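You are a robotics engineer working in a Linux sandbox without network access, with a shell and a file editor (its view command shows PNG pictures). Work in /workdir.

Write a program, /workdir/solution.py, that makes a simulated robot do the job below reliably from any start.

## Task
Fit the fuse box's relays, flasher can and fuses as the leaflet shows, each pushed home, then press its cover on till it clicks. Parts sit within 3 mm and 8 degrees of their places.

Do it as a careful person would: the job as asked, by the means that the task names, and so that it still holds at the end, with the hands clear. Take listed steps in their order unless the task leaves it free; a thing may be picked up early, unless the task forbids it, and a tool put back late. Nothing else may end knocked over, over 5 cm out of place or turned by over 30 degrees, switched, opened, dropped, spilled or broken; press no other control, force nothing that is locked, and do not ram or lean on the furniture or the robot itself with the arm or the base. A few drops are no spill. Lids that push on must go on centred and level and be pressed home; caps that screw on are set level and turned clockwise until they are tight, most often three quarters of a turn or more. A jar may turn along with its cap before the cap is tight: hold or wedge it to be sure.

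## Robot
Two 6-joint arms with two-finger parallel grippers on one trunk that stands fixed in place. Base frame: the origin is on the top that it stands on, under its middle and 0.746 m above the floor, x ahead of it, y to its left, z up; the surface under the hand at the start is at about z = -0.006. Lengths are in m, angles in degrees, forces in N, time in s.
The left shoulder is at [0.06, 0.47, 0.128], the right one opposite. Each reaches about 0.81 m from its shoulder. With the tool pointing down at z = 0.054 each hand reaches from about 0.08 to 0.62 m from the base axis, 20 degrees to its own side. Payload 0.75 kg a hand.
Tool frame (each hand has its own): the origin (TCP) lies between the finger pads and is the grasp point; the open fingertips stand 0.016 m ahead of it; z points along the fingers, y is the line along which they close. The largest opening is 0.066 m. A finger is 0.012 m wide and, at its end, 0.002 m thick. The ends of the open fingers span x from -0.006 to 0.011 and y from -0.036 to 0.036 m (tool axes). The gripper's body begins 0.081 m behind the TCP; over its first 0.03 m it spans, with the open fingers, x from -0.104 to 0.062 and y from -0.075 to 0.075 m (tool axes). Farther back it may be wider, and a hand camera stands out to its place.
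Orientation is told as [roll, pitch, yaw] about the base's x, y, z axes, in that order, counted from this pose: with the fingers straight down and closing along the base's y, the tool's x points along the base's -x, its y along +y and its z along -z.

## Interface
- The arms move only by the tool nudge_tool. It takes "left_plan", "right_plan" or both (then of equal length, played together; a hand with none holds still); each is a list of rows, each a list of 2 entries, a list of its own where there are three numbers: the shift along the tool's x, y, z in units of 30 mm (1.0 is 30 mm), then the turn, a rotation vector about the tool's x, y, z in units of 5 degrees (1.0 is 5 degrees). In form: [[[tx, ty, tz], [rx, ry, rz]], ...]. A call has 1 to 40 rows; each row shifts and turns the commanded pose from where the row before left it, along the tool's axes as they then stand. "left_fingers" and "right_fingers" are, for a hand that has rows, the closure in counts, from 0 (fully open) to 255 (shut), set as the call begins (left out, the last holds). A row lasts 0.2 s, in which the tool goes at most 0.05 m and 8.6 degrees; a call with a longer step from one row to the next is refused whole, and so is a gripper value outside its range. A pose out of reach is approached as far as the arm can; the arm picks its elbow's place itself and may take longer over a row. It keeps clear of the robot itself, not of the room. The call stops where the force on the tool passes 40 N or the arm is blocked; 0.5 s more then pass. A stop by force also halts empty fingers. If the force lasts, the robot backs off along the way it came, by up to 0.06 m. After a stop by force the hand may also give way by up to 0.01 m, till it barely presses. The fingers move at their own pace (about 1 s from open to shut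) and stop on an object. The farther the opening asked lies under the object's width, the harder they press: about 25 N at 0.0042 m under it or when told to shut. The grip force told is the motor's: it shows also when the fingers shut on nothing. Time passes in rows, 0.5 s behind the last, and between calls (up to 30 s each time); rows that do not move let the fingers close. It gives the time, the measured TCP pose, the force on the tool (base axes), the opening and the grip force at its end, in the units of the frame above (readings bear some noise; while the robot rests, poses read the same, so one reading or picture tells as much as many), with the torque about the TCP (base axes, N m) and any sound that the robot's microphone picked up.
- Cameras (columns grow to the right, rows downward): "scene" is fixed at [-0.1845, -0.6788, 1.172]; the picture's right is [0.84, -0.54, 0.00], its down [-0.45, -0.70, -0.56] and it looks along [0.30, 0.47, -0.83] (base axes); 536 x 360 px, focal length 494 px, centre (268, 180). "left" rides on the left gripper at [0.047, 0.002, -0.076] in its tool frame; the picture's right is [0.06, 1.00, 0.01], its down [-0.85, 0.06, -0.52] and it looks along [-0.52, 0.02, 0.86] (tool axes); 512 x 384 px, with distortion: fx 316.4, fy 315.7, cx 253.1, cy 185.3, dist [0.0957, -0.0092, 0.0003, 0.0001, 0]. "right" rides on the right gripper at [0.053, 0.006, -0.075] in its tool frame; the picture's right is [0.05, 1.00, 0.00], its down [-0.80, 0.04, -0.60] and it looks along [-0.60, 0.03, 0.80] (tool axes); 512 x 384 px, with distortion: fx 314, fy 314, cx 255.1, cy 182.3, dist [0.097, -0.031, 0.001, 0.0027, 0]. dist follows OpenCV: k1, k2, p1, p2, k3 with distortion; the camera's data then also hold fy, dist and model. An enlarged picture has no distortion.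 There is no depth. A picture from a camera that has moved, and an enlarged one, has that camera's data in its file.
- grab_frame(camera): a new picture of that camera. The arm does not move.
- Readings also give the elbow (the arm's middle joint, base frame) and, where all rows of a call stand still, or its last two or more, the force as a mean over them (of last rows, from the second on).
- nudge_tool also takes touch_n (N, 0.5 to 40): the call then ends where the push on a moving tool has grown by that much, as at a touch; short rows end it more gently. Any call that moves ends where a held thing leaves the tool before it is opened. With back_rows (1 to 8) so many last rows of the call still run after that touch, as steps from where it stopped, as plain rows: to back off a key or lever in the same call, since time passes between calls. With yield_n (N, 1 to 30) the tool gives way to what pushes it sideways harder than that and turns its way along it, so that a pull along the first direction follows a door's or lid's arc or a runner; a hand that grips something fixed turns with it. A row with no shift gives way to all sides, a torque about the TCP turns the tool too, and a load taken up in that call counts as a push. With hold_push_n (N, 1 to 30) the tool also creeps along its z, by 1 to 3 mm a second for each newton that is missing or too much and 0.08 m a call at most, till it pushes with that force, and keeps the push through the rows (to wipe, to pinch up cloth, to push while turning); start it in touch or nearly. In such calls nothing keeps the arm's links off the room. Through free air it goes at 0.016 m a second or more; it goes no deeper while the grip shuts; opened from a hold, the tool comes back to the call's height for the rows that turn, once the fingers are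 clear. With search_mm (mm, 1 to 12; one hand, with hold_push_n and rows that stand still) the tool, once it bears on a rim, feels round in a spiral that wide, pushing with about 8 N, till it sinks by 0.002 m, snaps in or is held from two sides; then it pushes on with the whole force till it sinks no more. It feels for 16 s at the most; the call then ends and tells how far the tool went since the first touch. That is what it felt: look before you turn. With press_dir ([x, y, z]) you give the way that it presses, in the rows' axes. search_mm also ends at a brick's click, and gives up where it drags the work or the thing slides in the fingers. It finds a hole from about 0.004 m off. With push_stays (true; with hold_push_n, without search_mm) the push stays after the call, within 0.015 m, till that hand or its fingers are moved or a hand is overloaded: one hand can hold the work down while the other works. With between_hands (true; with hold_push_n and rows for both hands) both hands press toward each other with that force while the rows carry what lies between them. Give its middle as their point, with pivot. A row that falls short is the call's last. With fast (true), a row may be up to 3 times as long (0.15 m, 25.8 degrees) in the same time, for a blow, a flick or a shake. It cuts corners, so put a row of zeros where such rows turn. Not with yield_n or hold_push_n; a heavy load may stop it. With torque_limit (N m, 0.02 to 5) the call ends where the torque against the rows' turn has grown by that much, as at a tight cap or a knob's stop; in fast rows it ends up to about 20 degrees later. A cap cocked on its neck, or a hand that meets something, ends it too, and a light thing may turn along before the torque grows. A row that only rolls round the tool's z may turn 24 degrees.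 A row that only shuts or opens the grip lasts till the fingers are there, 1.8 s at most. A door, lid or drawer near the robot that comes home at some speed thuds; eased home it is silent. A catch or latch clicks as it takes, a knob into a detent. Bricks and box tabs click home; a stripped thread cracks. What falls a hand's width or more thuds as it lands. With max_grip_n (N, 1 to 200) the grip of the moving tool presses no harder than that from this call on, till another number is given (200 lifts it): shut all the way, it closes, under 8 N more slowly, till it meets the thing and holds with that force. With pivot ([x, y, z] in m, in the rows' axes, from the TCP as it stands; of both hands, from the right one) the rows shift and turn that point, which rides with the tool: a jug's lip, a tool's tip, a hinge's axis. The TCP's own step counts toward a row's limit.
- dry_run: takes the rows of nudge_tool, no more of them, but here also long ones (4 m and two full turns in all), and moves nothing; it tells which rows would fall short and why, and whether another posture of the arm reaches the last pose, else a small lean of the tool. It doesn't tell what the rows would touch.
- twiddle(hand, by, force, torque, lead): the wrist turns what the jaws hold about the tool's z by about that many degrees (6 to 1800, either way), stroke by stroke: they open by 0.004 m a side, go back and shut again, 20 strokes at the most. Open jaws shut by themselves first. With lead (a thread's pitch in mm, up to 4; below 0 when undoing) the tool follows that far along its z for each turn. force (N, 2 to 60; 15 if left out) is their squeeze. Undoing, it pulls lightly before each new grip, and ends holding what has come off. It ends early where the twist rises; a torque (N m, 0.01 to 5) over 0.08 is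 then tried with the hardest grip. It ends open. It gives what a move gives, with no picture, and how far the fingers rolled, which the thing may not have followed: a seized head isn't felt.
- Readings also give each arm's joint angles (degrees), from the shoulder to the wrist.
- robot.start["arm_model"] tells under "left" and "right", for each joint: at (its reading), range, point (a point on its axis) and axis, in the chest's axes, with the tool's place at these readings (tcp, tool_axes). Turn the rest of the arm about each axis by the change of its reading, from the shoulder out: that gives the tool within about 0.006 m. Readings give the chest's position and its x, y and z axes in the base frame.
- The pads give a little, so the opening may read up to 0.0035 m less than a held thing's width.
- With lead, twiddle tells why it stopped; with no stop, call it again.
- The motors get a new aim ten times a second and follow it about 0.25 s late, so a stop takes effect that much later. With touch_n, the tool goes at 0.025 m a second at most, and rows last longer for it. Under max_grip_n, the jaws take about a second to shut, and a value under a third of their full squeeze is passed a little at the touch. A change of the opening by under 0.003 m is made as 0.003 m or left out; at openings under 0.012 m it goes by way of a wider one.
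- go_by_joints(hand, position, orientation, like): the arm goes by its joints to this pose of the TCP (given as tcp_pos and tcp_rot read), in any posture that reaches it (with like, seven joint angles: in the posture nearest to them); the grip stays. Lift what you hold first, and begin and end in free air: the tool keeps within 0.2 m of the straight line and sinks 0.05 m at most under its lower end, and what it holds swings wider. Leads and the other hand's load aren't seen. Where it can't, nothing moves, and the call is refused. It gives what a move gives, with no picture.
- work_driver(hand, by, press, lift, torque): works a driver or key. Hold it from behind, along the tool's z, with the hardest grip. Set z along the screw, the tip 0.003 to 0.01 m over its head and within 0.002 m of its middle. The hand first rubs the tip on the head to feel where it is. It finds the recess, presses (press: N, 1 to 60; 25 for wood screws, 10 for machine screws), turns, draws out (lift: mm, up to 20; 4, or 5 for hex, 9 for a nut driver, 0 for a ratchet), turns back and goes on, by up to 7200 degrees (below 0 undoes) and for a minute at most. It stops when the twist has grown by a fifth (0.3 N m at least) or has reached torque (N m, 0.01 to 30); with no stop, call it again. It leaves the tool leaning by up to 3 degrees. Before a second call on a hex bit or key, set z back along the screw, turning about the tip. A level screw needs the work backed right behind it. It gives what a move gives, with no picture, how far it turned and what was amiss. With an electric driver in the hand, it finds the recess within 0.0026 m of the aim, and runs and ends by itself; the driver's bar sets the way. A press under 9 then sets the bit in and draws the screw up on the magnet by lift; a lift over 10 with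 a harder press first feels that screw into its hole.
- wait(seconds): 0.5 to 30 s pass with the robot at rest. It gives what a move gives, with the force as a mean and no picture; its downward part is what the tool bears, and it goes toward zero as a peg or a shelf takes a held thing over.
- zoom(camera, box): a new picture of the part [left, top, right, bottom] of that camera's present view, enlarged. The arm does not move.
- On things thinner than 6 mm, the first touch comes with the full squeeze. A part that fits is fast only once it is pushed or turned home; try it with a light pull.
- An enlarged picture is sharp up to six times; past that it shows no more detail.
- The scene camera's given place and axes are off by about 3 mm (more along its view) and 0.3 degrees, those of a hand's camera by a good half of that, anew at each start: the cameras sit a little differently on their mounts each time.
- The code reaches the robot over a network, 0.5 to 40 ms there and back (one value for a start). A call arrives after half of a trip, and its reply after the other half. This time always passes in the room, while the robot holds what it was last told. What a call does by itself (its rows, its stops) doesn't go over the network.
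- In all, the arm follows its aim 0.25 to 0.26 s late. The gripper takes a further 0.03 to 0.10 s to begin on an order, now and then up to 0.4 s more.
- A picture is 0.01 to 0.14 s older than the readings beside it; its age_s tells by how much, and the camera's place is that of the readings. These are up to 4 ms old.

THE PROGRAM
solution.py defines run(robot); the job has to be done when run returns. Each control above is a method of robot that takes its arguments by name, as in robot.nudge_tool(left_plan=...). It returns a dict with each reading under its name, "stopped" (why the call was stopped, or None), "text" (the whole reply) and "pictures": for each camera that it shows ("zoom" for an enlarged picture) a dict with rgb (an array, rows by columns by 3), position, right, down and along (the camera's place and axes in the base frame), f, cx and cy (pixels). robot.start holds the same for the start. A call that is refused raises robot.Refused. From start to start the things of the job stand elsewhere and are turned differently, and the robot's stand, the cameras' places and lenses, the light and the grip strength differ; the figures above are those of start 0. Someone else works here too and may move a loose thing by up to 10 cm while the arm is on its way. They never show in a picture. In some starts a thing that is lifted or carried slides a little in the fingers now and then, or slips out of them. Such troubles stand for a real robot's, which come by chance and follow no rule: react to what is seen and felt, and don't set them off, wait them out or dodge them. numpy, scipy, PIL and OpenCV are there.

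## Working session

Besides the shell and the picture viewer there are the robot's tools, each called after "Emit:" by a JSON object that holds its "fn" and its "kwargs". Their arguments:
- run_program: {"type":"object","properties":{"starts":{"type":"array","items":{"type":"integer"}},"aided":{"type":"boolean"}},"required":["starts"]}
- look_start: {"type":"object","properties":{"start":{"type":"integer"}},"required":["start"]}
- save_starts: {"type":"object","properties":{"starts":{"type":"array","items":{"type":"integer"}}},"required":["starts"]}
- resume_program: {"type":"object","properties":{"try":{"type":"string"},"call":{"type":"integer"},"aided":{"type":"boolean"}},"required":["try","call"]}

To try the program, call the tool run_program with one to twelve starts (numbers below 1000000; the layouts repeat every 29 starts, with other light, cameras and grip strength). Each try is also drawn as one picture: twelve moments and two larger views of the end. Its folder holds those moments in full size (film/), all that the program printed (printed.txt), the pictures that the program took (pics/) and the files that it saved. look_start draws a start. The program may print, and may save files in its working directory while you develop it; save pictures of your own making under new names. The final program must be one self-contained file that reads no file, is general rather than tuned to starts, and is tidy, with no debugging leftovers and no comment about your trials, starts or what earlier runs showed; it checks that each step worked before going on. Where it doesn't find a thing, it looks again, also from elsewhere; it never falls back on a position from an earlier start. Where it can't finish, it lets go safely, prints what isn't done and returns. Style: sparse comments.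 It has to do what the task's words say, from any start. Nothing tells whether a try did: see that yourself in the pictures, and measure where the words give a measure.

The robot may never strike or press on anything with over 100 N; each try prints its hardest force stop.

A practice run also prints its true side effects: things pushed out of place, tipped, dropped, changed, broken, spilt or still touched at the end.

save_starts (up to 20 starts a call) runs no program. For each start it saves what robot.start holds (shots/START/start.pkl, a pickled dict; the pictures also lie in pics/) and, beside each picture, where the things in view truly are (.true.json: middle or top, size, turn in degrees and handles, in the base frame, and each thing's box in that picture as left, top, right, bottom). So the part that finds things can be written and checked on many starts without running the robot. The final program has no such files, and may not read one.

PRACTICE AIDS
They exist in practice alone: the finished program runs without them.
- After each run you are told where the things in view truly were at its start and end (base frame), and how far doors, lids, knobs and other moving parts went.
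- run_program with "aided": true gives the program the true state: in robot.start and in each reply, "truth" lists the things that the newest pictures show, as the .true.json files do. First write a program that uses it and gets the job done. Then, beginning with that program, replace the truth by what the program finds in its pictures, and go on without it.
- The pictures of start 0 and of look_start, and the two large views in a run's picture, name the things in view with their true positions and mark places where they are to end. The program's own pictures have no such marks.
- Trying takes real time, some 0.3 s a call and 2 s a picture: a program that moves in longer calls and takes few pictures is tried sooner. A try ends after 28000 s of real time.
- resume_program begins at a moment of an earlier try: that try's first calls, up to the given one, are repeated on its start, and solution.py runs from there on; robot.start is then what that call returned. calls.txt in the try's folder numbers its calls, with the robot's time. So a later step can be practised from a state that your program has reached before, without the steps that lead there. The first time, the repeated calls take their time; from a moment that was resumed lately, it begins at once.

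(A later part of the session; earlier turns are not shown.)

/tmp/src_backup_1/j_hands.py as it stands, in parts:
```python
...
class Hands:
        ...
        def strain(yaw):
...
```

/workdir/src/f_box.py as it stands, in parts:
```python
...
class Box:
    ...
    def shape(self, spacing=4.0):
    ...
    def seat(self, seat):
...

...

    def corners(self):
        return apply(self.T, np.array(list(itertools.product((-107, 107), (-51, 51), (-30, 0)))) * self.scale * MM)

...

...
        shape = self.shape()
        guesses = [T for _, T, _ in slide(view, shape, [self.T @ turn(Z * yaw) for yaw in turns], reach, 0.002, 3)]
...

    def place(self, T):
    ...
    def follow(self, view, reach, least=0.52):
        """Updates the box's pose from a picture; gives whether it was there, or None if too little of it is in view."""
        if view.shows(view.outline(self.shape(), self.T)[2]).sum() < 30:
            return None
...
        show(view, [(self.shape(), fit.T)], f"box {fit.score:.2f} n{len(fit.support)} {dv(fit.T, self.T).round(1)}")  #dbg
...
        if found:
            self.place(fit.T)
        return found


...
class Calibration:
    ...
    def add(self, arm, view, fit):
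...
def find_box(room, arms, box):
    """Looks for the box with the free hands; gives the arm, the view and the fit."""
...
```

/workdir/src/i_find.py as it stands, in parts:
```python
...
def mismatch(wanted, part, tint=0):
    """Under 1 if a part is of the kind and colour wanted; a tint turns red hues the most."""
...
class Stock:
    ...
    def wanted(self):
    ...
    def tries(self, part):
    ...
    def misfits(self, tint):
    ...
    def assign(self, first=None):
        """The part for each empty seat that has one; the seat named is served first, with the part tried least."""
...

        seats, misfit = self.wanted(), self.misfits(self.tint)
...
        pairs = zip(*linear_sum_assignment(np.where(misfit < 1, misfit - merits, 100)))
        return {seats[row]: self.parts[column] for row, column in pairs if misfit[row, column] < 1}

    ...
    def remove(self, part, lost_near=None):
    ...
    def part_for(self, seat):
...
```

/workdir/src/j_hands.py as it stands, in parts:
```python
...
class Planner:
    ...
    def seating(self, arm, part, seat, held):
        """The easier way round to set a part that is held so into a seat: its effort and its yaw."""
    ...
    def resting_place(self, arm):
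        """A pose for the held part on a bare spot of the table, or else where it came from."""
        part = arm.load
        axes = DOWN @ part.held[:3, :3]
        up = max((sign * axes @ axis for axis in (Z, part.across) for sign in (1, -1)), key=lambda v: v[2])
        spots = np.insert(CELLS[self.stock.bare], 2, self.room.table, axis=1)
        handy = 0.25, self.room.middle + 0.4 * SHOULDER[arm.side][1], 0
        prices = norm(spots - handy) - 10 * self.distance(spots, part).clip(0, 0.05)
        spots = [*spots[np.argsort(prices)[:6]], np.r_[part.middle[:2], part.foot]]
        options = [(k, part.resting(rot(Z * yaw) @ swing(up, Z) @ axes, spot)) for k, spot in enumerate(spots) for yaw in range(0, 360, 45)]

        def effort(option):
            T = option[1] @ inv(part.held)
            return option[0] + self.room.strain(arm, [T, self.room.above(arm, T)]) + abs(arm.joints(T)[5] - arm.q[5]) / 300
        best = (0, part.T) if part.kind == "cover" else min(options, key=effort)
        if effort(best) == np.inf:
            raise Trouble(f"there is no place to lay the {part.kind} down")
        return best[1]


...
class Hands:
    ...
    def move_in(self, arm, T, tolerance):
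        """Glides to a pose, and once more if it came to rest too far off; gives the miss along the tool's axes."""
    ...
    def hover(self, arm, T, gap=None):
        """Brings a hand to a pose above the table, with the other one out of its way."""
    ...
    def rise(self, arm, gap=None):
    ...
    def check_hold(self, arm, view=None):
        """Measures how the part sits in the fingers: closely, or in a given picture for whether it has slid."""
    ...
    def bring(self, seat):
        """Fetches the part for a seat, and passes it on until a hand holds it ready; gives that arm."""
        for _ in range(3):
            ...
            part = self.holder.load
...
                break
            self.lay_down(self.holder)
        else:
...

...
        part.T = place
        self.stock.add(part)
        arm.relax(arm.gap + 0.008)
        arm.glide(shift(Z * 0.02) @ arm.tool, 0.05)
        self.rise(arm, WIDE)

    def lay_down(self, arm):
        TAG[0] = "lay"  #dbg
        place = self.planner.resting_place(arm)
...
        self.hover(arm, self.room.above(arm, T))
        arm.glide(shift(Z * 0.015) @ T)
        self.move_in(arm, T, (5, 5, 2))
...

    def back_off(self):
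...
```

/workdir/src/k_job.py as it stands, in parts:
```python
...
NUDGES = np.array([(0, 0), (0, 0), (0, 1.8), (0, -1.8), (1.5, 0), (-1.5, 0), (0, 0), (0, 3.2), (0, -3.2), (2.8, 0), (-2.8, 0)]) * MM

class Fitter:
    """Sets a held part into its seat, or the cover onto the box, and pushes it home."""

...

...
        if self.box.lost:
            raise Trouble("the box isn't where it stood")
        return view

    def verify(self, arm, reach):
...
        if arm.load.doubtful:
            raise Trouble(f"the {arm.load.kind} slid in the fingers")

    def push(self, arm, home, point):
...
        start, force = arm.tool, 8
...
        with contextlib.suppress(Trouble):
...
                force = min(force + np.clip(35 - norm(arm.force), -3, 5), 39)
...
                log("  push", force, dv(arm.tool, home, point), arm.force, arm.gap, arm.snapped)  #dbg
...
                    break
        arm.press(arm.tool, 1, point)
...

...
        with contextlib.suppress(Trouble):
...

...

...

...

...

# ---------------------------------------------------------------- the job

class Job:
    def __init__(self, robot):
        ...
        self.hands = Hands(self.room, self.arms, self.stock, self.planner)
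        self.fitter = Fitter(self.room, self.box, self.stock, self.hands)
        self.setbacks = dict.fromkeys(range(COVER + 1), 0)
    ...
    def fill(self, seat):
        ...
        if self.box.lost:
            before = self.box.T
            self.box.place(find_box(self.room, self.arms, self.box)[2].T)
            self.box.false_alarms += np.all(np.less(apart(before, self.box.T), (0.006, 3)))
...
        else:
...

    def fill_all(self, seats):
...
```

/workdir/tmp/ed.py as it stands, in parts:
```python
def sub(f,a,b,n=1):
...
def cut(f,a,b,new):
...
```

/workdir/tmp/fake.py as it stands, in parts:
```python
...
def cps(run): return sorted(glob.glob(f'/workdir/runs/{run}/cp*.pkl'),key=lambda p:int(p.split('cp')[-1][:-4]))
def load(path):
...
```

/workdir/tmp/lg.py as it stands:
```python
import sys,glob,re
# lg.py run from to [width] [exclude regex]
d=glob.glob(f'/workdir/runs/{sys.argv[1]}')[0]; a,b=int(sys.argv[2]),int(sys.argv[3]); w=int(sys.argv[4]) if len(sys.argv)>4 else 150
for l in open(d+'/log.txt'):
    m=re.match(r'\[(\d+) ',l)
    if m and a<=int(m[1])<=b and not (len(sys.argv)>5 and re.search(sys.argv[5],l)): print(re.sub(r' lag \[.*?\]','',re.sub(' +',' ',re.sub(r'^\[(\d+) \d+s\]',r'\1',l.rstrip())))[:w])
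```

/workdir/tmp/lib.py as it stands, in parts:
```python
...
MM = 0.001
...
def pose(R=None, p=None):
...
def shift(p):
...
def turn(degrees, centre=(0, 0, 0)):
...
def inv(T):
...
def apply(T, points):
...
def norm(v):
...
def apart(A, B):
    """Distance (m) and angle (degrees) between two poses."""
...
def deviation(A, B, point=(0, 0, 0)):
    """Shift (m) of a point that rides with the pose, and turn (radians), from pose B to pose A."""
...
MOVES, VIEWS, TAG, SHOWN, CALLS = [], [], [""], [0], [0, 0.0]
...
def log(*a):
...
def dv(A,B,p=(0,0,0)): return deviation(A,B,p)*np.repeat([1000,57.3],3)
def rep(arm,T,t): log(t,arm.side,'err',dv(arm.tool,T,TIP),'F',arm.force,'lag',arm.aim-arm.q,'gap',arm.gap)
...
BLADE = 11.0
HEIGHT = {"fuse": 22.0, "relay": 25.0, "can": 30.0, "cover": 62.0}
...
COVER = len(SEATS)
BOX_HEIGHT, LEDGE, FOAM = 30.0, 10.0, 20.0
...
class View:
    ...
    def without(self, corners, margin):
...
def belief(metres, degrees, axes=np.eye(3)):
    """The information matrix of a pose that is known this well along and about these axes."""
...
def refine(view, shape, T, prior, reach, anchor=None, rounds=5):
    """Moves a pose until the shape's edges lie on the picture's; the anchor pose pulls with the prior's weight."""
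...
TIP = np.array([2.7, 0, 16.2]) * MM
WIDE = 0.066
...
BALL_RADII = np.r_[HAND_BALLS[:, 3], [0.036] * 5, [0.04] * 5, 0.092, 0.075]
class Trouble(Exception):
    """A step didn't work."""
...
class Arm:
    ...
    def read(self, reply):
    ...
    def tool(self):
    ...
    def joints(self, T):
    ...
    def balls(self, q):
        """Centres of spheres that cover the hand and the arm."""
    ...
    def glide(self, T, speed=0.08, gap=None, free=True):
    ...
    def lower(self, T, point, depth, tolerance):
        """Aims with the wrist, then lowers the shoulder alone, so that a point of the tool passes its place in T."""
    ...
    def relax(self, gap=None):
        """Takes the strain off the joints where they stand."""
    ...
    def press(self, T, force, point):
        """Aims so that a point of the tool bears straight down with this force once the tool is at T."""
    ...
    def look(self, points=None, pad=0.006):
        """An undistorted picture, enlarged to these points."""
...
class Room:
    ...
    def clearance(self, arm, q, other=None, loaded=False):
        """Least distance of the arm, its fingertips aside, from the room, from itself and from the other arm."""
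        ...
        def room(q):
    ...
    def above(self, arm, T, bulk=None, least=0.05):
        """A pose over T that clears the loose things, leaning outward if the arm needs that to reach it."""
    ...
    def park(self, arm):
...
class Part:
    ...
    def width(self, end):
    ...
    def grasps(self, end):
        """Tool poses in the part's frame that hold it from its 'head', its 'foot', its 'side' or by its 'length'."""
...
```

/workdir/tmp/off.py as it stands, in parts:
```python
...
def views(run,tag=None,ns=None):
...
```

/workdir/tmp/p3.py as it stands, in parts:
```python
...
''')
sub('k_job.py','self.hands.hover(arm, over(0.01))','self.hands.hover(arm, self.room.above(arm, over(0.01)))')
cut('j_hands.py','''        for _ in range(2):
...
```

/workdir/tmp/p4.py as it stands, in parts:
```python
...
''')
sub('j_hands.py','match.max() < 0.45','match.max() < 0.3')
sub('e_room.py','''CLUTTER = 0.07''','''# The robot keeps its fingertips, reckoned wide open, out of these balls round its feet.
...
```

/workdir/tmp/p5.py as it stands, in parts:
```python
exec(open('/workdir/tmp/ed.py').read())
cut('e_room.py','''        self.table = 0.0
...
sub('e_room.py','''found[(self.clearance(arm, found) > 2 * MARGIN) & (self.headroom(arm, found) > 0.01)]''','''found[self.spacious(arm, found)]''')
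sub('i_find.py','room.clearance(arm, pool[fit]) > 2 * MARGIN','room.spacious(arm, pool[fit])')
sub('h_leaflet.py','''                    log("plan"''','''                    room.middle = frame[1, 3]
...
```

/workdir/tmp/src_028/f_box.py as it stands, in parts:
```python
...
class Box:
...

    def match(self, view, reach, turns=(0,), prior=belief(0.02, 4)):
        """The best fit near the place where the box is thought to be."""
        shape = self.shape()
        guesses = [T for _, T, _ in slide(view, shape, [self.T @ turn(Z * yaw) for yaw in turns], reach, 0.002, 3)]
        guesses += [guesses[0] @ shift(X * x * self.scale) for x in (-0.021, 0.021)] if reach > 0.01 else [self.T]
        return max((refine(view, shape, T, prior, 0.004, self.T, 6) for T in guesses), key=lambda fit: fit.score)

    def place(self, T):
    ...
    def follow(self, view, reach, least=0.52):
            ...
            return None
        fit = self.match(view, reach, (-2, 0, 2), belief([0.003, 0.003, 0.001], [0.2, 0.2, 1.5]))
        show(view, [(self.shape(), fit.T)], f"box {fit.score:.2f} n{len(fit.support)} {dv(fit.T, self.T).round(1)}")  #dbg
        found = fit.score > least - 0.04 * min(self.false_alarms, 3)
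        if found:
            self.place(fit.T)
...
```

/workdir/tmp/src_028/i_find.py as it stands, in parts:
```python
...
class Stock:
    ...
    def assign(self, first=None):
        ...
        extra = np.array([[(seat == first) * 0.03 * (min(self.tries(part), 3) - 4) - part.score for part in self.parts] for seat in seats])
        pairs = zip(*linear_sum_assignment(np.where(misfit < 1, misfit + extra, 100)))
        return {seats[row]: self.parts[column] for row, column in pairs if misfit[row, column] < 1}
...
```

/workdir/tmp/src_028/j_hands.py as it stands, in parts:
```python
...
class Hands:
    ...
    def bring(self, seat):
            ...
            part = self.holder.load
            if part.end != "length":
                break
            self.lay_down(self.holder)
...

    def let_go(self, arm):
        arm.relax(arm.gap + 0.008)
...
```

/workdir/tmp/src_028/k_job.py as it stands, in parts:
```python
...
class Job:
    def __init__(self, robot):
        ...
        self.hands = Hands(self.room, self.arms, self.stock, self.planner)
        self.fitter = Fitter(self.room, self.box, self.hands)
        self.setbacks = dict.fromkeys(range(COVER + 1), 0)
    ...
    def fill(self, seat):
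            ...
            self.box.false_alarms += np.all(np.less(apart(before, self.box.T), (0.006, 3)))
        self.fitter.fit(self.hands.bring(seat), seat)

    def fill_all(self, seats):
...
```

```bash
cd /workdir && cp -r src tmp/src_028 && cat > tmp/p30.py <<'E'
exec(open('/workdir/tmp/ed.py').read())
sub('f_box.py','''    def match(self, view, reach, turns=(0,), prior=belief(0.02, 4)):
        """The best fit near the place where the box is thought to be."""
''','''    def match(self, view, reach, turns, prior=belief(0.02, 4), inertia=0.0):
        """The best fit near where the box is thought to be; as its slots repeat, a jump may be given a price."""
''')
sub('f_box.py','''        guesses += [guesses[0] @ shift(X * x * self.scale) for x in (-0.021, 0.021)] if reach > 0.01 else [self.T]
        return max((refine(view, shape, T, prior, 0.004, self.T, 6) for T in guesses), key=lambda fit: fit.score)
''','''        guesses += [guesses[0] @ shift(X * x * self.scale) for x in (-0.021, 0.021) if reach > 0.01]
        return max((refine(view, shape, T, prior, 0.004, self.T, 6) for T in guesses + [self.T]),
                   key=lambda fit: fit.score - inertia * min(apart(fit.T, self.T)[0] / 0.02, 1))
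''')
sub('f_box.py','''        fit = self.match(view, reach, (-2, 0, 2), belief([0.003, 0.003, 0.001], [0.2, 0.2, 1.5]))
''','''        trust = min(self.false_alarms, 3)
        fit = self.match(view, reach, (-2, 0, 2), belief([0.003, 0.003, 0.001], [0.2, 0.2, 1.5]), 0.05 * (1 + trust))
''')
sub('f_box.py','''        found = fit.score > least - 0.04 * min(self.false_alarms, 3)
''','''        found = bool(fit.score > least - 0.04 * trust and apart(fit.T, self.T)[0] < 0.014 + 0.004 * trust)
''')
sub('f_box.py','''    def corners(self):
''','''    def holds(self, part, seat):
        """Whether a loose part stands upright in this seat."""
        return norm((part.T - self.seat(seat))[:2, 3]) < 0.01 and part.T[2, 2] > 0.96

    def corners(self):
''')
sub('i_find.py','''        """The part for each empty seat that has one; the seat named is served first, with the part tried least."""
        seats, misfit = self.wanted(), self.misfits(self.tint)
        extra = np.array([[(seat == first) * 0.03 * (min(self.tries(part), 3) - 4) - part.score for part in self.parts] for seat in seats])
''','''        """The part for each empty seat that has one; the seat named is served first, with the part tried least."""
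        def merit(part, seat):
            return part.score + 2 * self.box.holds(part, seat) + (0.03 * max(4 - self.tries(part), 1) if seat == first else 0)

        seats, misfit = self.wanted(), self.misfits(self.tint)
        merits = np.array([[merit(part, seat) for part in self.parts] for seat in seats])
''')
sub('i_find.py','misfit + extra, 100','misfit - merits, 100')
sub('j_hands.py','''        arm.relax(arm.gap + 0.008)
        arm.load = None
        arm.glide(shift(Z * 0.02) @ arm.tool, 0.05)
        self.rise(arm, WIDE)
''','''        part, arm.load = arm.load, None
        part.T = place
        self.stock.add(part)
        arm.relax(arm.gap + 0.008)
        arm.glide(shift(Z * 0.02) @ arm.tool, 0.05)
        self.rise(arm, WIDE)
''')
sub('j_hands.py','def let_go(self, arm):','def let_go(self, arm, place):')
sub('j_hands.py','''        part = arm.load
        place = self.planner.resting_place(arm)
        T = place @ inv(part.held)
''','''        place = self.planner.resting_place(arm)
        T = place @ inv(arm.load.held)
''')
sub('j_hands.py','''        part.T = place
        self.stock.add(part)
        self.let_go(arm)
''','''        self.let_go(arm, place)
''')
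sub('j_hands.py','''            if part.end != "length":
''','''            if part.end != "length" and mismatch(self.stock.plan[seat], part, self.stock.tint) < 1:
''')
cut('k_job.py','class Fitter:','# ---------------------------------------------------------------- the job','''class Fitter:
    """Sets a held part into its seat, or the cover onto the box, and pushes it home."""

    def __init__(self, room, box, stock, hands):
        self.room, self.box, self.stock, self.hands = room, box, stock, hands

    def sight(self, arm, part, reach):
        """Finds the box anew in a picture, past the part that is being fitted."""
        view, glass = arm.look(), part.kind == "cover"
        T = arm.tool @ part.held if arm.load else part.T
        past = view.without(apply(T, part.shape.corners[0] if glass else part.shape.hull), 0.002)
        self.box.lost = self.box.follow(past, reach, 0.36 if glass else 0.48) is False
        if self.box.lost:
            raise Trouble("the box isn't where it stood")
        return view

    def verify(self, arm, reach):
        self.hands.check_hold(arm, self.sight(arm, arm.load, reach))
        if arm.load.doubtful:
            raise Trouble(f"the {arm.load.kind} slid in the fingers")

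    def push(self, arm, home, point):
        """Presses harder and harder until something snaps; gives the height over home under a moderate push."""
        start, force = arm.tool, 8
        heights = [deviation(start, home, point)[2]]
        with contextlib.suppress(Trouble):
            while not arm.snapped and heights[-1] > -0.0035 and len(heights) <= 10:
                force = min(force + np.clip(35 - norm(arm.force), -3, 5), 39)
                arm.press(shift(Z * (heights[-1] - heights[0] - 0.001)) @ start, force, point)
                heights.append(deviation(arm.tool, home, point)[2])
                log("  push", force, dv(arm.tool, home, point), arm.force, arm.gap, arm.snapped)  #dbg
                if heights[-2] - heights[-1] < 0.4 * MM and norm(arm.force) > 33:
                    break
        arm.press(arm.tool, 1, point)
        return heights[:3][-1]

    def withdraw(self, arm):
        """Lifts the held part out of the box; if the box comes along, sets it down again and gives False."""
        down = arm.tool
        arm.glide(shift(Z * 0.018) @ down, 0.05)
        with contextlib.suppress(Trouble):
            self.sight(arm, arm.load, 0.01)
            return True
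        log("NOTE box came along")  #dbg
        arm.glide(down, 0.03, free=False)
        return False

    def insert(self, arm, seat):
        """Ends with the part in its seat and still held; whether it is home, the snap tells."""
        TAG[0] = "insert"  #dbg
        part, cover = arm.load, seat == COVER
        effort, yaw = self.hands.planner.seating(arm, part, seat, part.held)
        if effort == np.inf or part.end != "head":
            raise Trouble(f"the {arm.side} hand can't reach the seat")

        def over(height, nudge=(0, 0)):
            return self.box.seat(seat) @ shift(np.r_[nudge, height]) @ turn(Z * yaw) @ inv(part.held)

        entry = (LEDGE if cover else BLADE) * part.unit
        self.hands.hover(arm, self.room.above(arm, over(0.01)))
        if part.kind != "fuse":
            self.hands.check_hold(arm)
        self.verify(arm, 0.025)
        arm.glide(over(0.045))
        for nudge in np.r_[NUDGES[:7], NUDGES] * 0.6 if cover else NUDGES:
            for _ in range(3):
                arm.glide(over(entry + 0.005, nudge), 0.05)
                rep(arm, over(entry + 0.005, nudge), f"  low {nudge * 1000}")  #dbg
                self.verify(arm, 0.008)
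                foot = apply(part.held, -Z * (0 if cover else entry))
                miss = deviation(arm.tool, over(entry + 0.005, nudge), foot)
                if norm(miss[:2]) < 0.003 and abs(miss[2]) < 0.004 and norm(miss[3:5]) < np.radians(1 if cover else 3):
                    break
            if arm.lower(over(entry, nudge), foot, 0.0045, (0.8 if cover else 1.2) * MM) < (2.4 if cover else 1.6) * MM:
                arm.glide(shift(Z * (deviation(over(entry), arm.tool, foot)[2] + 0.011)) @ arm.tool)
                continue
            sunk = self.push(arm, over(0), part.held[:3, 3]) < (0.003 if cover else 0.0065)
            miss = deviation(arm.tool, over(0), part.held[:3, 3])
            log("NOTE no snap", sunk, miss[:3] * 1000) if not arm.snapped else 0  #dbg
            if arm.snapped or sunk and norm(miss[:2]) < 0.008 or not self.withdraw(arm):
                return
        part.doubtful = self.box.lost = True
        raise Trouble(f"the {part.kind} doesn't go into its place")

    def press_head(self, arm, part, seat, grip):
        """Pushes on a part's head with the shut fingers; gives how far it still stands proud."""
        TAG[0] = "head"  #dbg
        self.hands.hover(arm, self.room.above(arm, self.box.seat(seat) @ grip), WIDE)
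        self.sight(arm, part, 0.025)
        T = self.box.seat(seat) @ pose(grip, Z * HEIGHT[part.kind] * part.unit) @ shift(-TIP)
        arm.glide(shift(Z * 0.025) @ T, gap=0)
        self.hands.move_in(arm, shift(Z * 0.009) @ T, (2, 1.5, 3))
        arm.lower(shift(Z * 0.004) @ T, TIP, 0.004, 0.8 * MM)
        self.push(arm, T, TIP)
        proud = max(deviation(arm.tool, T, TIP)[2], 0)
        arm.glide(shift(Z * 0.02) @ arm.tool)
        self.hands.rise(arm, WIDE)
        return proud

    def press_home(self, arm, part, seat):
        """Presses a part that stands in its seat; if it doesn't snap, a pull tells whether it is fast."""
        def effort(grip):
            T = self.box.seat(seat) @ grip
            return self.room.strain(arm, [T, self.room.above(arm, T)]) + norm(arm.joints(T) - arm.q) / 200

        grip = min(part.grasps("head"), key=effort)
        for _ in range(2):
            proud = self.press_head(arm, part, seat, grip)
            if arm.snapped:
                return
        self.stock.tried.append(part.middle)
        self.sight(arm, part, 0.008)
        T = shift(Z * proud) @ self.box.seat(seat)
        self.stock.remove(part, part.middle)
        arm.glide(shift(Z * 0.025) @ T @ grip, gap=part.width("head") + 0.009)
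        self.hands.move_in(arm, T @ grip, (3, 2, 2))
        self.hands.grip(arm, part, T, "head")
        part.doubtful = True
        if not self.withdraw(arm):
            arm.snapped = proud < 0.002
            self.hands.let_go(arm, T)
        if not arm.snapped:
            raise Trouble(f"the {part.kind} doesn't snap home")

    def fit(self, arm, part, seat):
        arm.snapped = False
        try:
            if arm.load:
                self.insert(arm, seat)
                self.hands.let_go(arm, shift(Z * 0.002) @ self.box.seat(seat))
            if not arm.snapped:
                self.press_home(arm, part, seat)
        finally:
            if arm.snapped:
                self.box.fitted[seat], arm.load = part.kind, None
                self.stock.remove(part)


''')
sub('k_job.py','Fitter(self.room, self.box, self.hands)','Fitter(self.room, self.box, self.stock, self.hands)')
sub('k_job.py','''        self.fitter.fit(self.hands.bring(seat), seat)
''','''        part = None if self.hands.holder else self.stock.part_for(seat)
        if part and self.box.holds(part, seat) and self.stock.tries(part) < 3:
            arm = min(self.arms, key=lambda arm: self.planner.seating(arm, part, seat, inv(part.grasps("head")[0])))
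        else:
            arm = self.hands.bring(seat)
        self.fitter.fit(arm, arm.load or part, seat)
''')
E
cat tmp/ed.py; python tmp/p30.py && python build.py && grep -n "the job" -B3 -A3 src/k_job.py
```

```text
def sub(f,a,b,n=1):
    s=open('/workdir/src/'+f).read(); assert a in s,(f,a); open('/workdir/src/'+f,'w').write(s.replace(a,b) if n==0 else s.replace(a,b,n))
def cut(f,a,b,new):
    s=open('/workdir/src/'+f).read(); i=s.index(a); j=s.index(b,i) if b else len(s); open('/workdir/src/'+f,'w').write(s[:i]+new+s[j:])
2211 lines
141-                self.stock.remove(part)
142-
143-
144:# ---------------------------------------------------------------- the job
145-
146-class Job:
147-    def __init__(self, robot):
```

```bash
cd /workdir && cat build.py; cat src/t8.py | head -20; cat > tmp/d21.py <<'E'
exec(open('/workdir/tmp/fake.py').read())
run='028_start278'
cp=[c for c in cps(run) if int(c.split('cp')[-1][:-4])<537][-1]
job=load(cp); v=views(run,ns=[537])[537]
print(cp, job.box.T[:3,3])
for inertia in (0,0.05):
    f=job.box.match(v,0.025,(-2,0,2),belief([0.003,0.003,0.001],[0.2,0.2,1.5]),inertia); print(f.score,len(f.support),dv(f.T,job.box.T))
E
python tmp/d21.py; grep -n "STOPPED\|SETBACK" runs/028_start260/log.txt | cut -c1-170 | head
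```

```text
import sys,glob,re
# build.py [final | extra.py]
arg=sys.argv[1] if len(sys.argv)>1 else ''
parts=[open(f).read() for f in sorted(glob.glob('/workdir/src/[a-z]_*.py'))]
if arg=='final':
    s=''.join(l for l in ''.join(parts).splitlines(True) if '#dbg' not in l).rstrip()+'\n'
else:
    s=parts[0]+open('/workdir/src/dev.py').read()+''.join(parts[1:])
    open('/workdir/tmp/lib.py','w').write(s)
    s+=(open(arg).read() if arg else '')+'\nrun = devrun(run)\n'
open('/workdir/solution.py','w').write(s); compile(s,'solution.py','exec'); print(len(s.splitlines()),'lines')
def run(robot):
    import re
    job = Job(robot); out = []
    for arm in job.arms: job.room.park(arm)
    for arm in job.arms:
        sg = np.sign(SHOULDER[arm.side][1])
        for az in (10, 40, 70, 100):
            for z in (0.0, 0.02, 0.04, 0.06):
                for yaw, tilt in ((0, 30), (90, 25)):
                    R = rot(Z * az * sg) @ rot(Y * tilt) @ rot(Z * yaw) @ DOWN
                    def at(r, h): return pose(R, Z * h + rot(Z * az * sg) @ X * r) @ shift(-TIP)
                    if not within_range(arm.joints(at(0.1, z))): R = R @ rot(Z * 180)
                    P = [forward(arm.side, arm.aim), at(0.2, 0.1), at(0.2, z)] + [at(r, z) for r in np.arange(0.18, 0.01, -0.005)]
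                    rows = [[(s[:3, 3] / 0.03).tolist(), (rotvec(s) / 5).tolist()] for s in (inv(A) @ B for A, B in zip(P, P[1:]))]
                    t = robot.dry_run(**{arm.side + "_plan": rows})["text"]
                    m = re.findall(r'row (\d+): ([^;]*); short by ([\d.]+)', t)
                    if m: out.append(f"{(norm(apply(P[int(m[0][0])], TIP)[:2]) + float(m[0][2])) * 1000:.0f}" + ('' if 'body' in m[0][1] else '?'))
            print(arm.side, az, *out); out = []
/workdir/runs/028_start278/cp497.pkl [ 0.28 -0.24  0.03]
0.6792577738547706 197 [-0.59 -0.61  0.01  0.11 -0.01  0.14]
0.6792577738547706 197 [-0.59 -0.61  0.01  0.11 -0.01  0.14]
239:[319 450s] SETBACK the box isn't where it stood
385:[462 617s] SETBACK the can doesn't go into its place
432:[524 704s] SETBACK the fuse slid in the fingers
442:[538 721s] SETBACK the fuse slid in the fingers
474:[568 750s] SETBACK the fuse slid in the fingers
503:[596 777s] SETBACK the fuse slid in the fingers
554:[655 842s] SETBACK the fuse slid in the fingers
614:[707 892s] SETBACK the fuse slid in the fingers
704:[787 967s] SETBACK the fuse doesn't go into its place
766:[859 1051s] SETBACK the fuse slid in the fingers
```

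```bash
cd /workdir && python tmp/lg.py 028_start278 530 548 140 "trim|lowered"; grep "STOPPED" runs/028_start260/log.txt | cut -c1-250
```

```text
530 v167 530 mine 0.64 [-0.9 0.2 -0.1 -0.4 0.1 -0.2]
530 meet side 1.3477 [0.26 0. 0.12] [ 57.81 9.3 108.79 44.14 31.8 22. ] [ -58.89 11.98 106.47 -44.75 30.8 -114.92] 0.0113
533 v168 533 giver 0.77 0.80 [ 1.3 -1.2 -1.1 1. 0.2 0.3]
534 v169 534 mine 0.73 [-1.4 0.1 1.3 -0.9 1.1 -0.1]
537 v170 537 box 0.71 n162 [-19.6 -8.3 0.1 0. 0.1 0.3]
537 print 0.0 0.9165 <green fuse tilt 1>
539 low [0. 0.] right err [ 0.87 -0.99 -2.55 -0.29 -0.06 -0.21] F [0. 0.1 2.2] gap 0.0078
540 v171 540 box 0.61 n122 [-0.2 -0.2 -0.2 0.1 -0.1 -0.6]
540 print 0.0 0.9143 <green fuse tilt 1>
542 push 13.0 [-1.68 -2.16 0.47 -1.02 1.38 0.13] [0.8 1.1 2.7] 0.0078 False
543 push 18.0 [-2.1 -2.31 -1.44 -0.89 1.31 0.22] [-1.8 -1.5 23.4] 0.0078 False
544 push 23.0 [-1.81 -2.19 -1.95 -0.82 1.13 0.11] [-2.3 -2.9 30.8] 0.0078 False
545 push 26.9784 [-2.55 -2.39 -2.96 -0.78 1.04 0.1 ] [-1.8 0.2 27.4] 0.0078 False
546 push 31.9784 [-2.32 -2.45 -4.66 -0.69 1.07 0.09] [-2.7 -1.4 30.8] 0.0067 False
547 push 36.0286 [-2.32 -2.45 -4.76 -0.69 1.07 0.09] [-2.6 -4.3 33.8] 0.0067 False
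[962 1152s] STOPPED left stopped in row 4 (left hand): the force on the tool passed its limit at 42 N (the readings are from after the stop) (hand on the other arm); the commanded pose is now the measured one [-2.1  3.9 -1.6] [-59.93   0.29 102.82 -4
```

```bash
cd /workdir && python - <<'E'
exec(open('/workdir/tmp/ed.py').read())
sub('f_box.py','inertia * min(apart(fit.T, self.T)[0] / 0.02, 1))','np.interp(apart(fit.T, self.T)[0], (0.008, 0.018), (0, inertia)))')
sub('f_box.py','0.05 * (1 + trust))','0.08 + 0.04 * trust)')
E
python build.py; python tmp/lg.py 028_start260 935 966 210 "trim|lowered"
```

```text
2211 lines
935 low [2.8 0. ] right err [ 2.02 -1.72 0.13 -0.03 -0.32 -0.29] F [ 1.2 -0.4 1.8] gap 0.007
936 v325 936 box 0.40 n130 [ 5. 4. -0.7 -0. 0. -0.1]
936 print 0.2795 0.342 <yellow fuse tilt 1>
937 low [2.8 0. ] right err [ 1.78 -1.87 -0.05 0.09 -0.25 0.17] F [-1.8 -3.2 0.5] gap 0.007
938 v326 938 box 0.41 n129 [ 4.5 4. -0.3 -0.1 0. 0.4]
938 print 0.2795 0.3412 <yellow fuse tilt 1>
943 low [-2.8 0. ] right err [-0.32 3.24 5.43 0.76 -0.11 0.03] F [5.3 7.2 1.6] gap 0.007
944 v327 944 box 0.38 n153 [ 5.2 5.6 -0.4 -0. 0. -0. ]
944 print 0.4507 0.3478 <yellow fuse tilt 2>
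945 low [-2.8 0. ] right err [-0.33 3.08 5.35 0.87 -0.03 -0.02] F [ 4. 4.6 12.7] gap 0.007
946 v328 946 box 0.35 n151 [ 5.5 5.5 0.1 -0.1 0. -0.8]
946 print 0.4507 0.3463 <yellow fuse tilt 3>
947 low [-2.8 0. ] right err [-0.43 2.98 5.35 0.87 -0.03 -0.02] F [ 3.7 4.2 13.4] gap 0.007
948 v329 948 box 0.37 n150 [ 5.7 5.5 0.3 -0.1 -0. -1.4]
948 print 0.4507 0.3448 <yellow fuse tilt 3>
953 SETBACK the fuse doesn't go into its place
957 === SEAT 7 fuse checkpoint 957
960 v330 960 find box 0.84
960 meet side 1.3589 [0.26 0. 0.11] [ 58.5 9.35 109.42 47.39 29.52 21.34] [-58.51 10.85 107.87 -47.91 29.56 -84.52] 0.0083
962 STOPPED left stopped in row 4 (left hand): the force on the tool passed its limit at 42 N (the readings are from after the stop) (hand on the other arm); the commanded pose is now the measured one [-2.1 3.9
962 SETBACK stopped in row 4 (left hand): the force on the tool passed its limit at 42 N (the readings are from after the stop) (hand on the other arm)
966 === SEAT 7 fuse checkpoint 966
966 meet side 1.5367 [0.26 0. 0.11] [ 58.5 9.35 109.42 47.39 29.52 21.34] [-58.51 10.85 107.87 -47.91 29.56 -84.52] 0.0083
```

```bash
cd /workdir && cat > tmp/d22.py <<'E'
exec(open('/workdir/tmp/fake.py').read())
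run='028_start260'
job=load(f'/workdir/runs/{run}/cp957.pkl')
M=pickle.load(open(f'/workdir/runs/{run}/data.pkl','rb'))['moves']
for m in M:
    if 957<=m['n']<=962:
        print(m['n'],m['side'],m['before'].round(0),'->',[np.round(a) for a in m['aims']][-3:],len(m['aims']),'q',m['q'].round(0))
        arm=job.arms[m['side']=='right']
        if m['n']==962:
            route=[m['before'],*m['aims']]
            for a,b in zip(route,route[1:]):
                print((job.room.clearance(arm,np.linspace(a,b,12),arm.other.q,True)*1000).round())
            q=m['q']; A=arm.balls(q); B=arm.other.balls(arm.other.q)
            D=norm(A[:,None]-B)-BALL_RADII[:,None]-BALL_RADII; print(np.unravel_index(D.argmin(),D.shape),D.min())
            arm.q=q; print(arm.tool[:3,3],arm.other.tool[:3,3], m['reply']['right_force'])
        arm.q=m['q']
E
python tmp/d22.py
```

```text
957 right [44. 29. 76. 22. 91. 54.] -> [array([44., 27., 75., 22., 92., 55.]), array([44., 26., 74., 22., 92., 55.])] 2 q [43. 29. 75. 22. 92. 55.]
958 right [43. 29. 75. 22. 92. 55.] -> [array([ 35., -11., 108.,   5.,  90.,  55.]), array([ 32., -24., 114.,  -0.,  88.,  55.]), array([ 31., -26., 115.,  -1.,  88.,  55.])] 5 q [ 31. -24. 115.  -1.  89.  55.]
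959 left [ -31.  -24.  115.   -0.   90. -100.] -> [array([ -58.,    9.,   77.,  -24.,   66., -111.]), array([ -59.,   11.,   75.,  -25.,   65., -111.])] 2 q [ -60.   12.   76.  -24.   65. -112.]
961 right [ 31. -24. 115.  -1.  89.  55.] -> [array([ 51.,  -2., 113.,  35.,  46.,  30.]), array([ 57.,   7., 110.,  45.,  32.,  23.]), array([ 59.,   9., 109.,  48.,  29.,  21.])] 5 q [ 58.  10. 109.  48.  30.  21.]
962 left [ -60.   12.   76.  -24.   65. -112.] -> [array([-56.,   3.,  94., -35.,  51., -98.]), array([-54.,  -0., 110., -43.,  37., -88.]), array([-54.,  -1., 112., -45.,  36., -87.])] 3 q [-60.   0. 103. -42.  40. -89.]
[ 2.  3.  4.  5.  6.  8. 10. 12. 15. 17. 20. 23.]
[23. 25. 25. 24. 23. 23. 24. 25. 27. 30. 33. 37.]
[37. 37. 38. 39. 39. 40. 40. 41. 41. 42. 43. 43.]
(np.int64(0), np.int64(4)) 0.03166768971821498
[0.22 0.01 0.23] [ 0.26 -0.02  0.13] [-0.1, 0.3, 0.9]
```

```bash
cd /workdir && python - <<'E'
exec(open('/workdir/tmp/ed.py').read())
sub('k_job.py','''            before = self.box.T
            self.box.place(find_box(self.room, self.arms, self.box)[2].T)
            self.box.false_alarms += np.all(np.less(apart(before, self.box.T), (0.006, 3)))
''','''            arm, _, fit = find_box(self.room, self.arms, self.box)
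            self.box.false_alarms += np.all(np.less(apart(fit.T, self.box.T), (0.006, 3)))
            self.box.place(fit.T)
            self.room.park(arm)
''')
E
cat > src/t9.py <<'E'
_push, _insert, _home = Fitter.push, Fitter.insert, Fitter.press_home
NOW = {}
def insert(self, arm, seat):
    NOW['seat'] = seat; return _insert(self, arm, seat)
def push(self, arm, home, point):
    seat = NOW['seat']
    if arm.load is None or ('p', seat) in NOW: return _push(self, arm, home, point)
    NOW['p', seat] = 1
    start = arm.tool; h0 = deviation(start, home, point)[2]
    arm.press(shift(-Z * 0.001) @ start, 9 if 4 < seat < 14 else 13, point)
    h = deviation(arm.tool, home, point)[2]
    log("NOTE weak push", seat, h * 1000, arm.force, arm.snapped)
    arm.press(arm.tool, 1, point)
    return 0.02 if seat % 2 else 0.0
def press_home(self, arm, part, seat):
    if seat in (0, 8, 14) and ('h', seat) not in NOW:
        NOW['h', seat] = 1; self.box.lost = True
        raise Trouble("test")
    return _home(self, arm, part, seat)
Fitter.push, Fitter.insert, Fitter.press_home = push, insert, press_home
E
python build.py src/t9.py
```

```text
2232 lines
```

Emit:
{"fn": "run_program", "kwargs": {"starts": [244,260,251,278], "aided": true}}

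```text
start 244: the program ran to its end; ended at 1231 s after 931 calls; force stops 0; side effects: fx relay block was pushed out of place; picture: runs/029_start244/film.png
truly, at the start (base frame, m): fuse box middle [0.272, -0.035, 0.012], turned 85.0 degrees; red fuse middle [0.175, -0.069, 0.002], turned 34.0 degrees; yellow fuse middle [0.425, 0.309, 0.002], turned 83.0 degrees; yellow fuse middle [0.119, 0.049, 0.002], turned 134.0 degrees; green fuse middle [0.359, 0.271, 0.002], turned 168.0 degrees; blue fuse middle [0.288, 0.098, 0.002], turned -9.0 degrees; orange fuse middle [0.49, 0.09, 0.002], turned -106.0 degrees; green fuse middle [0.188, 0.094, 0.002], turned -12.0 degrees; yellow fuse middle [0.415, 0.101, 0.002], turned 133.0 degrees; orange fuse middle [0.13, 0.279, 0.002], turned 158.0 degrees; black relay middle [0.418, -0.181, 0.011], turned 180.0 degrees; white relay middle [0.476, -0.159, 0.011], turned 127.0 degrees; black relay middle [0.122, -0.129, 0.011], turned -88.0 degrees; flasher can middle [0.48, -0.046, 0.012], turned -88.0 degrees; black relay middle [0.154, -0.349, 0.011], turned -125.0 degrees; fuse box cover middle [0.388, -0.044, 0.027], turned -97.0 degrees
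truly, at the end (base frame, m): fuse box middle [0.242, -0.171, 0.012], turned 89.0 degrees; red fuse middle [0.262, -0.25, 0.031], turned 89.0 degrees; yellow fuse middle [0.263, -0.21, 0.031], turned 89.0 degrees; yellow fuse middle [0.264, -0.112, 0.031], turned 89.0 degrees; green fuse middle [0.263, -0.191, 0.031], turned 89.0 degrees; blue fuse middle [0.263, -0.171, 0.031], turned 89.0 degrees; orange fuse middle [0.263, -0.151, 0.031], turned 89.0 degrees; green fuse middle [0.263, -0.132, 0.031], turned 89.0 degrees; yellow fuse middle [0.262, -0.23, 0.031], turned 89.0 degrees; orange fuse middle [0.264, -0.093, 0.031], turned 89.0 degrees; black relay middle [0.219, -0.171, 0.033], turned -91.0 degrees; white relay middle [0.218, -0.208, 0.033], turned 89.0 degrees; black relay middle [0.217, -0.245, 0.033], turned -91.0 degrees; flasher can middle [0.219, -0.133, 0.035], turned -91.0 degrees; black relay middle [0.219, -0.096, 0.033], turned -91.0 degrees; fuse box cover middle [0.242, -0.171, 0.046], turned -91.0 degrees
Setback: test.
Setback: test.
Setback: the box isn't where it stood.
Setback: stopped in row 10 (right hand): the held thing left the tool.
Setback: test.
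Done: all parts are pushed home and the cover has clicked on.

start 260: the program ran to its end; ended at 1153 s after 896 calls; force stops 0; side effects: none; picture: runs/029_start260/film.png
truly, at the start (base frame, m): fuse box middle [0.249, -0.046, 0.013], turned -82.0 degrees; red fuse middle [0.44, 0.182, 0.002], turned -115.0 degrees; yellow fuse middle [0.274, 0.291, 0.002], turned 88.0 degrees; yellow fuse middle [0.304, 0.085, 0.002], turned -54.0 degrees; green fuse middle [0.13, 0.013, 0.002], turned -108.0 degrees; blue fuse middle [0.09, 0.287, 0.002], turned -6.0 degrees; orange fuse middle [0.406, 0.253, 0.002], turned 105.0 degrees; green fuse middle [0.322, 0.296, 0.002], turned -102.0 degrees; yellow fuse middle [0.08, 0.114, 0.002], turned -68.0 degrees; orange fuse middle [0.145, 0.087, 0.002], turned -102.0 degrees; black relay middle [0.045, -0.197, 0.012], turned -15.0 degrees; white relay middle [0.128, -0.169, 0.012], turned 18.0 degrees; black relay middle [0.436, -0.262, 0.012], turned 153.0 degrees; flasher can middle [0.391, -0.183, 0.012], turned -166.0 degrees; black relay middle [0.322, -0.334, 0.012], turned -37.0 degrees; fuse box cover middle [0.399, 0.005, 0.028], turned 90.0 degrees
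truly, at the end (base frame, m): fuse box middle [0.249, -0.052, 0.013], turned -81.0 degrees; red fuse middle [0.215, 0.022, 0.032], turned -81.0 degrees; yellow fuse middle [0.218, 0.003, 0.031], turned 99.0 degrees; yellow fuse middle [0.222, -0.017, 0.031], turned 99.0 degrees; green fuse middle [0.225, -0.036, 0.032], turned 99.0 degrees; blue fuse middle [0.227, -0.056, 0.031], turned -81.0 degrees; orange fuse middle [0.231, -0.075, 0.031], turned 99.0 degrees; green fuse middle [0.234, -0.094, 0.032], turned 99.0 degrees; yellow fuse middle [0.237, -0.114, 0.031], turned 99.0 degrees; orange fuse middle [0.24, -0.133, 0.031], turned 99.0 degrees; black relay middle [0.283, -0.122, 0.034], turned 99.0 degrees; white relay middle [0.266, -0.012, 0.034], turned -81.0 degrees; black relay middle [0.272, -0.049, 0.033], turned 99.0 degrees; flasher can middle [0.277, -0.085, 0.036], turned 99.0 degrees; black relay middle [0.26, 0.025, 0.034], turned -81.0 degrees; fuse box cover middle [0.249, -0.052, 0.047], turned 99.0 degrees
Setback: test.
Setback: test.
Setback: test.
Done: all parts are pushed home and the cover has clicked on.

start 251: the program ran to its end; ended at 1333 s after 1007 calls; force stops 2, the hardest at 40 N; side effects: none; picture: runs/029_start251/film.png
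truly, at the start (base frame, m): fuse box middle [0.203, -0.176, 0.008], turned -85.0 degrees; red fuse middle [0.355, -0.244, -0.002], turned -52.0 degrees; yellow fuse middle [0.155, 0.162, -0.002], turned -17.0 degrees; yellow fuse middle [0.472, -0.001, -0.002], turned 162.0 degrees; green fuse middle [0.088, 0.019, -0.002], turned 177.0 degrees; blue fuse middle [0.338, 0.178, -0.002], turned -67.0 degrees; orange fuse middle [0.175, -0.014, -0.002], turned 14.0 degrees; green fuse middle [0.416, -0.002, -0.002], turned -43.0 degrees; yellow fuse middle [0.286, -0.094, -0.002], turned 168.0 degrees; orange fuse middle [0.416, 0.16, -0.002], turned -50.0 degrees; black relay middle [0.467, -0.397, 0.008], turned -65.0 degrees; white relay middle [0.22, -0.426, 0.008], turned 97.0 degrees; black relay middle [0.282, -0.159, 0.008], turned -70.0 degrees; flasher can middle [0.327, -0.097, 0.008], turned 155.0 degrees; black relay middle [0.128, -0.3, 0.008], turned -127.0 degrees; fuse box cover middle [0.43, -0.182, 0.023], turned -81.0 degrees
truly, at the end (base frame, m): fuse box middle [0.205, -0.207, 0.008], turned -88.0 degrees; red fuse middle [0.18, -0.131, 0.027], turned -88.0 degrees; yellow fuse middle [0.186, -0.266, 0.027], turned -88.0 degrees; yellow fuse middle [0.181, -0.169, 0.027], turned -88.0 degrees; green fuse middle [0.185, -0.247, 0.028], turned -88.0 degrees; blue fuse middle [0.183, -0.208, 0.027], turned -88.0 degrees; orange fuse middle [0.186, -0.286, 0.027], turned -88.0 degrees; green fuse middle [0.182, -0.189, 0.027], turned -88.0 degrees; yellow fuse middle [0.181, -0.15, 0.027], turned -88.0 degrees; orange fuse middle [0.184, -0.228, 0.027], turned -88.0 degrees; black relay middle [0.225, -0.132, 0.029], turned 92.0 degrees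; white relay middle [0.226, -0.169, 0.029], turned 92.0 degrees; black relay middle [0.23, -0.28, 0.029], turned 92.0 degrees; flasher can middle [0.229, -0.243, 0.032], turned 92.0 degrees; black relay middle [0.227, -0.206, 0.029], turned 92.0 degrees; fuse box cover middle [0.205, -0.207, 0.042], turned 92.0 degrees
Setback: test.
Setback: stopped in row 2 (right hand): the force on the tool passed its limit at 40 N (the readings are from after the stop).
Setback: test.
Setback: the fuse doesn't snap home.
Setback: test.
Done: all parts are pushed home and the cover has clicked on.

start 278: the program ran to its end; ended at 1338 s after 992 calls; force stops 0; side effects: none; picture: runs/029_start278/film.png
truly, at the start (base frame, m): fuse box middle [0.282, -0.239, 0.012], turned -158.0 degrees; red fuse middle [0.309, 0.064, 0.001], turned -2.0 degrees; yellow fuse middle [0.445, -0.055, 0.001], turned -175.0 degrees; yellow fuse middle [0.229, 0.012, 0.001], turned 15.0 degrees; green fuse middle [0.116, -0.128, 0.001], turned 3.0 degrees; blue fuse middle [0.034, -0.135, 0.001], turned 95.0 degrees; orange fuse middle [0.378, 0.101, 0.001], turned 172.0 degrees; green fuse middle [0.383, -0.067, 0.001], turned -111.0 degrees; yellow fuse middle [0.212, -0.379, 0.001], turned -176.0 degrees; orange fuse middle [0.075, 0.028, 0.001], turned 127.0 degrees; black relay middle [0.277, -0.374, 0.011], turned 149.0 degrees; white relay middle [0.265, -0.546, 0.011], turned -71.0 degrees; black relay middle [0.507, -0.402, 0.011], turned -159.0 degrees; flasher can middle [0.538, -0.468, 0.012], turned -143.0 degrees; black relay middle [0.365, -0.339, 0.011], turned -162.0 degrees; fuse box cover middle [0.464, -0.245, 0.028], turned 96.0 degrees
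truly, at the end (base frame, m): fuse box middle [0.262, -0.253, 0.012], turned -155.0 degrees; red fuse middle [0.327, -0.197, 0.032], turned -155.0 degrees; yellow fuse middle [0.289, -0.215, 0.032], turned -155.0 degrees; yellow fuse middle [0.308, -0.207, 0.032], turned -155.0 degrees; green fuse middle [0.215, -0.251, 0.032], turned -155.0 degrees; blue fuse middle [0.252, -0.232, 0.032], turned -155.0 degrees; orange fuse middle [0.177, -0.268, 0.032], turned -155.0 degrees; green fuse middle [0.271, -0.224, 0.032], turned -155.0 degrees; yellow fuse middle [0.196, -0.26, 0.032], turned -155.0 degrees; orange fuse middle [0.233, -0.242, 0.032], turned -155.0 degrees; black relay middle [0.272, -0.276, 0.034], turned 25.0 degrees; white relay middle [0.308, -0.259, 0.034], turned 25.0 degrees; black relay middle [0.343, -0.242, 0.034], turned 25.0 degrees; flasher can middle [0.237, -0.292, 0.036], turned 25.0 degrees; black relay middle [0.2, -0.309, 0.034], turned 25.0 degrees; fuse box cover middle [0.262, -0.253, 0.048], turned -155.0 degrees
Setback: test.
Setback: test.
Setback: test.
Done: all parts are pushed home and the cover has clicked on.
```

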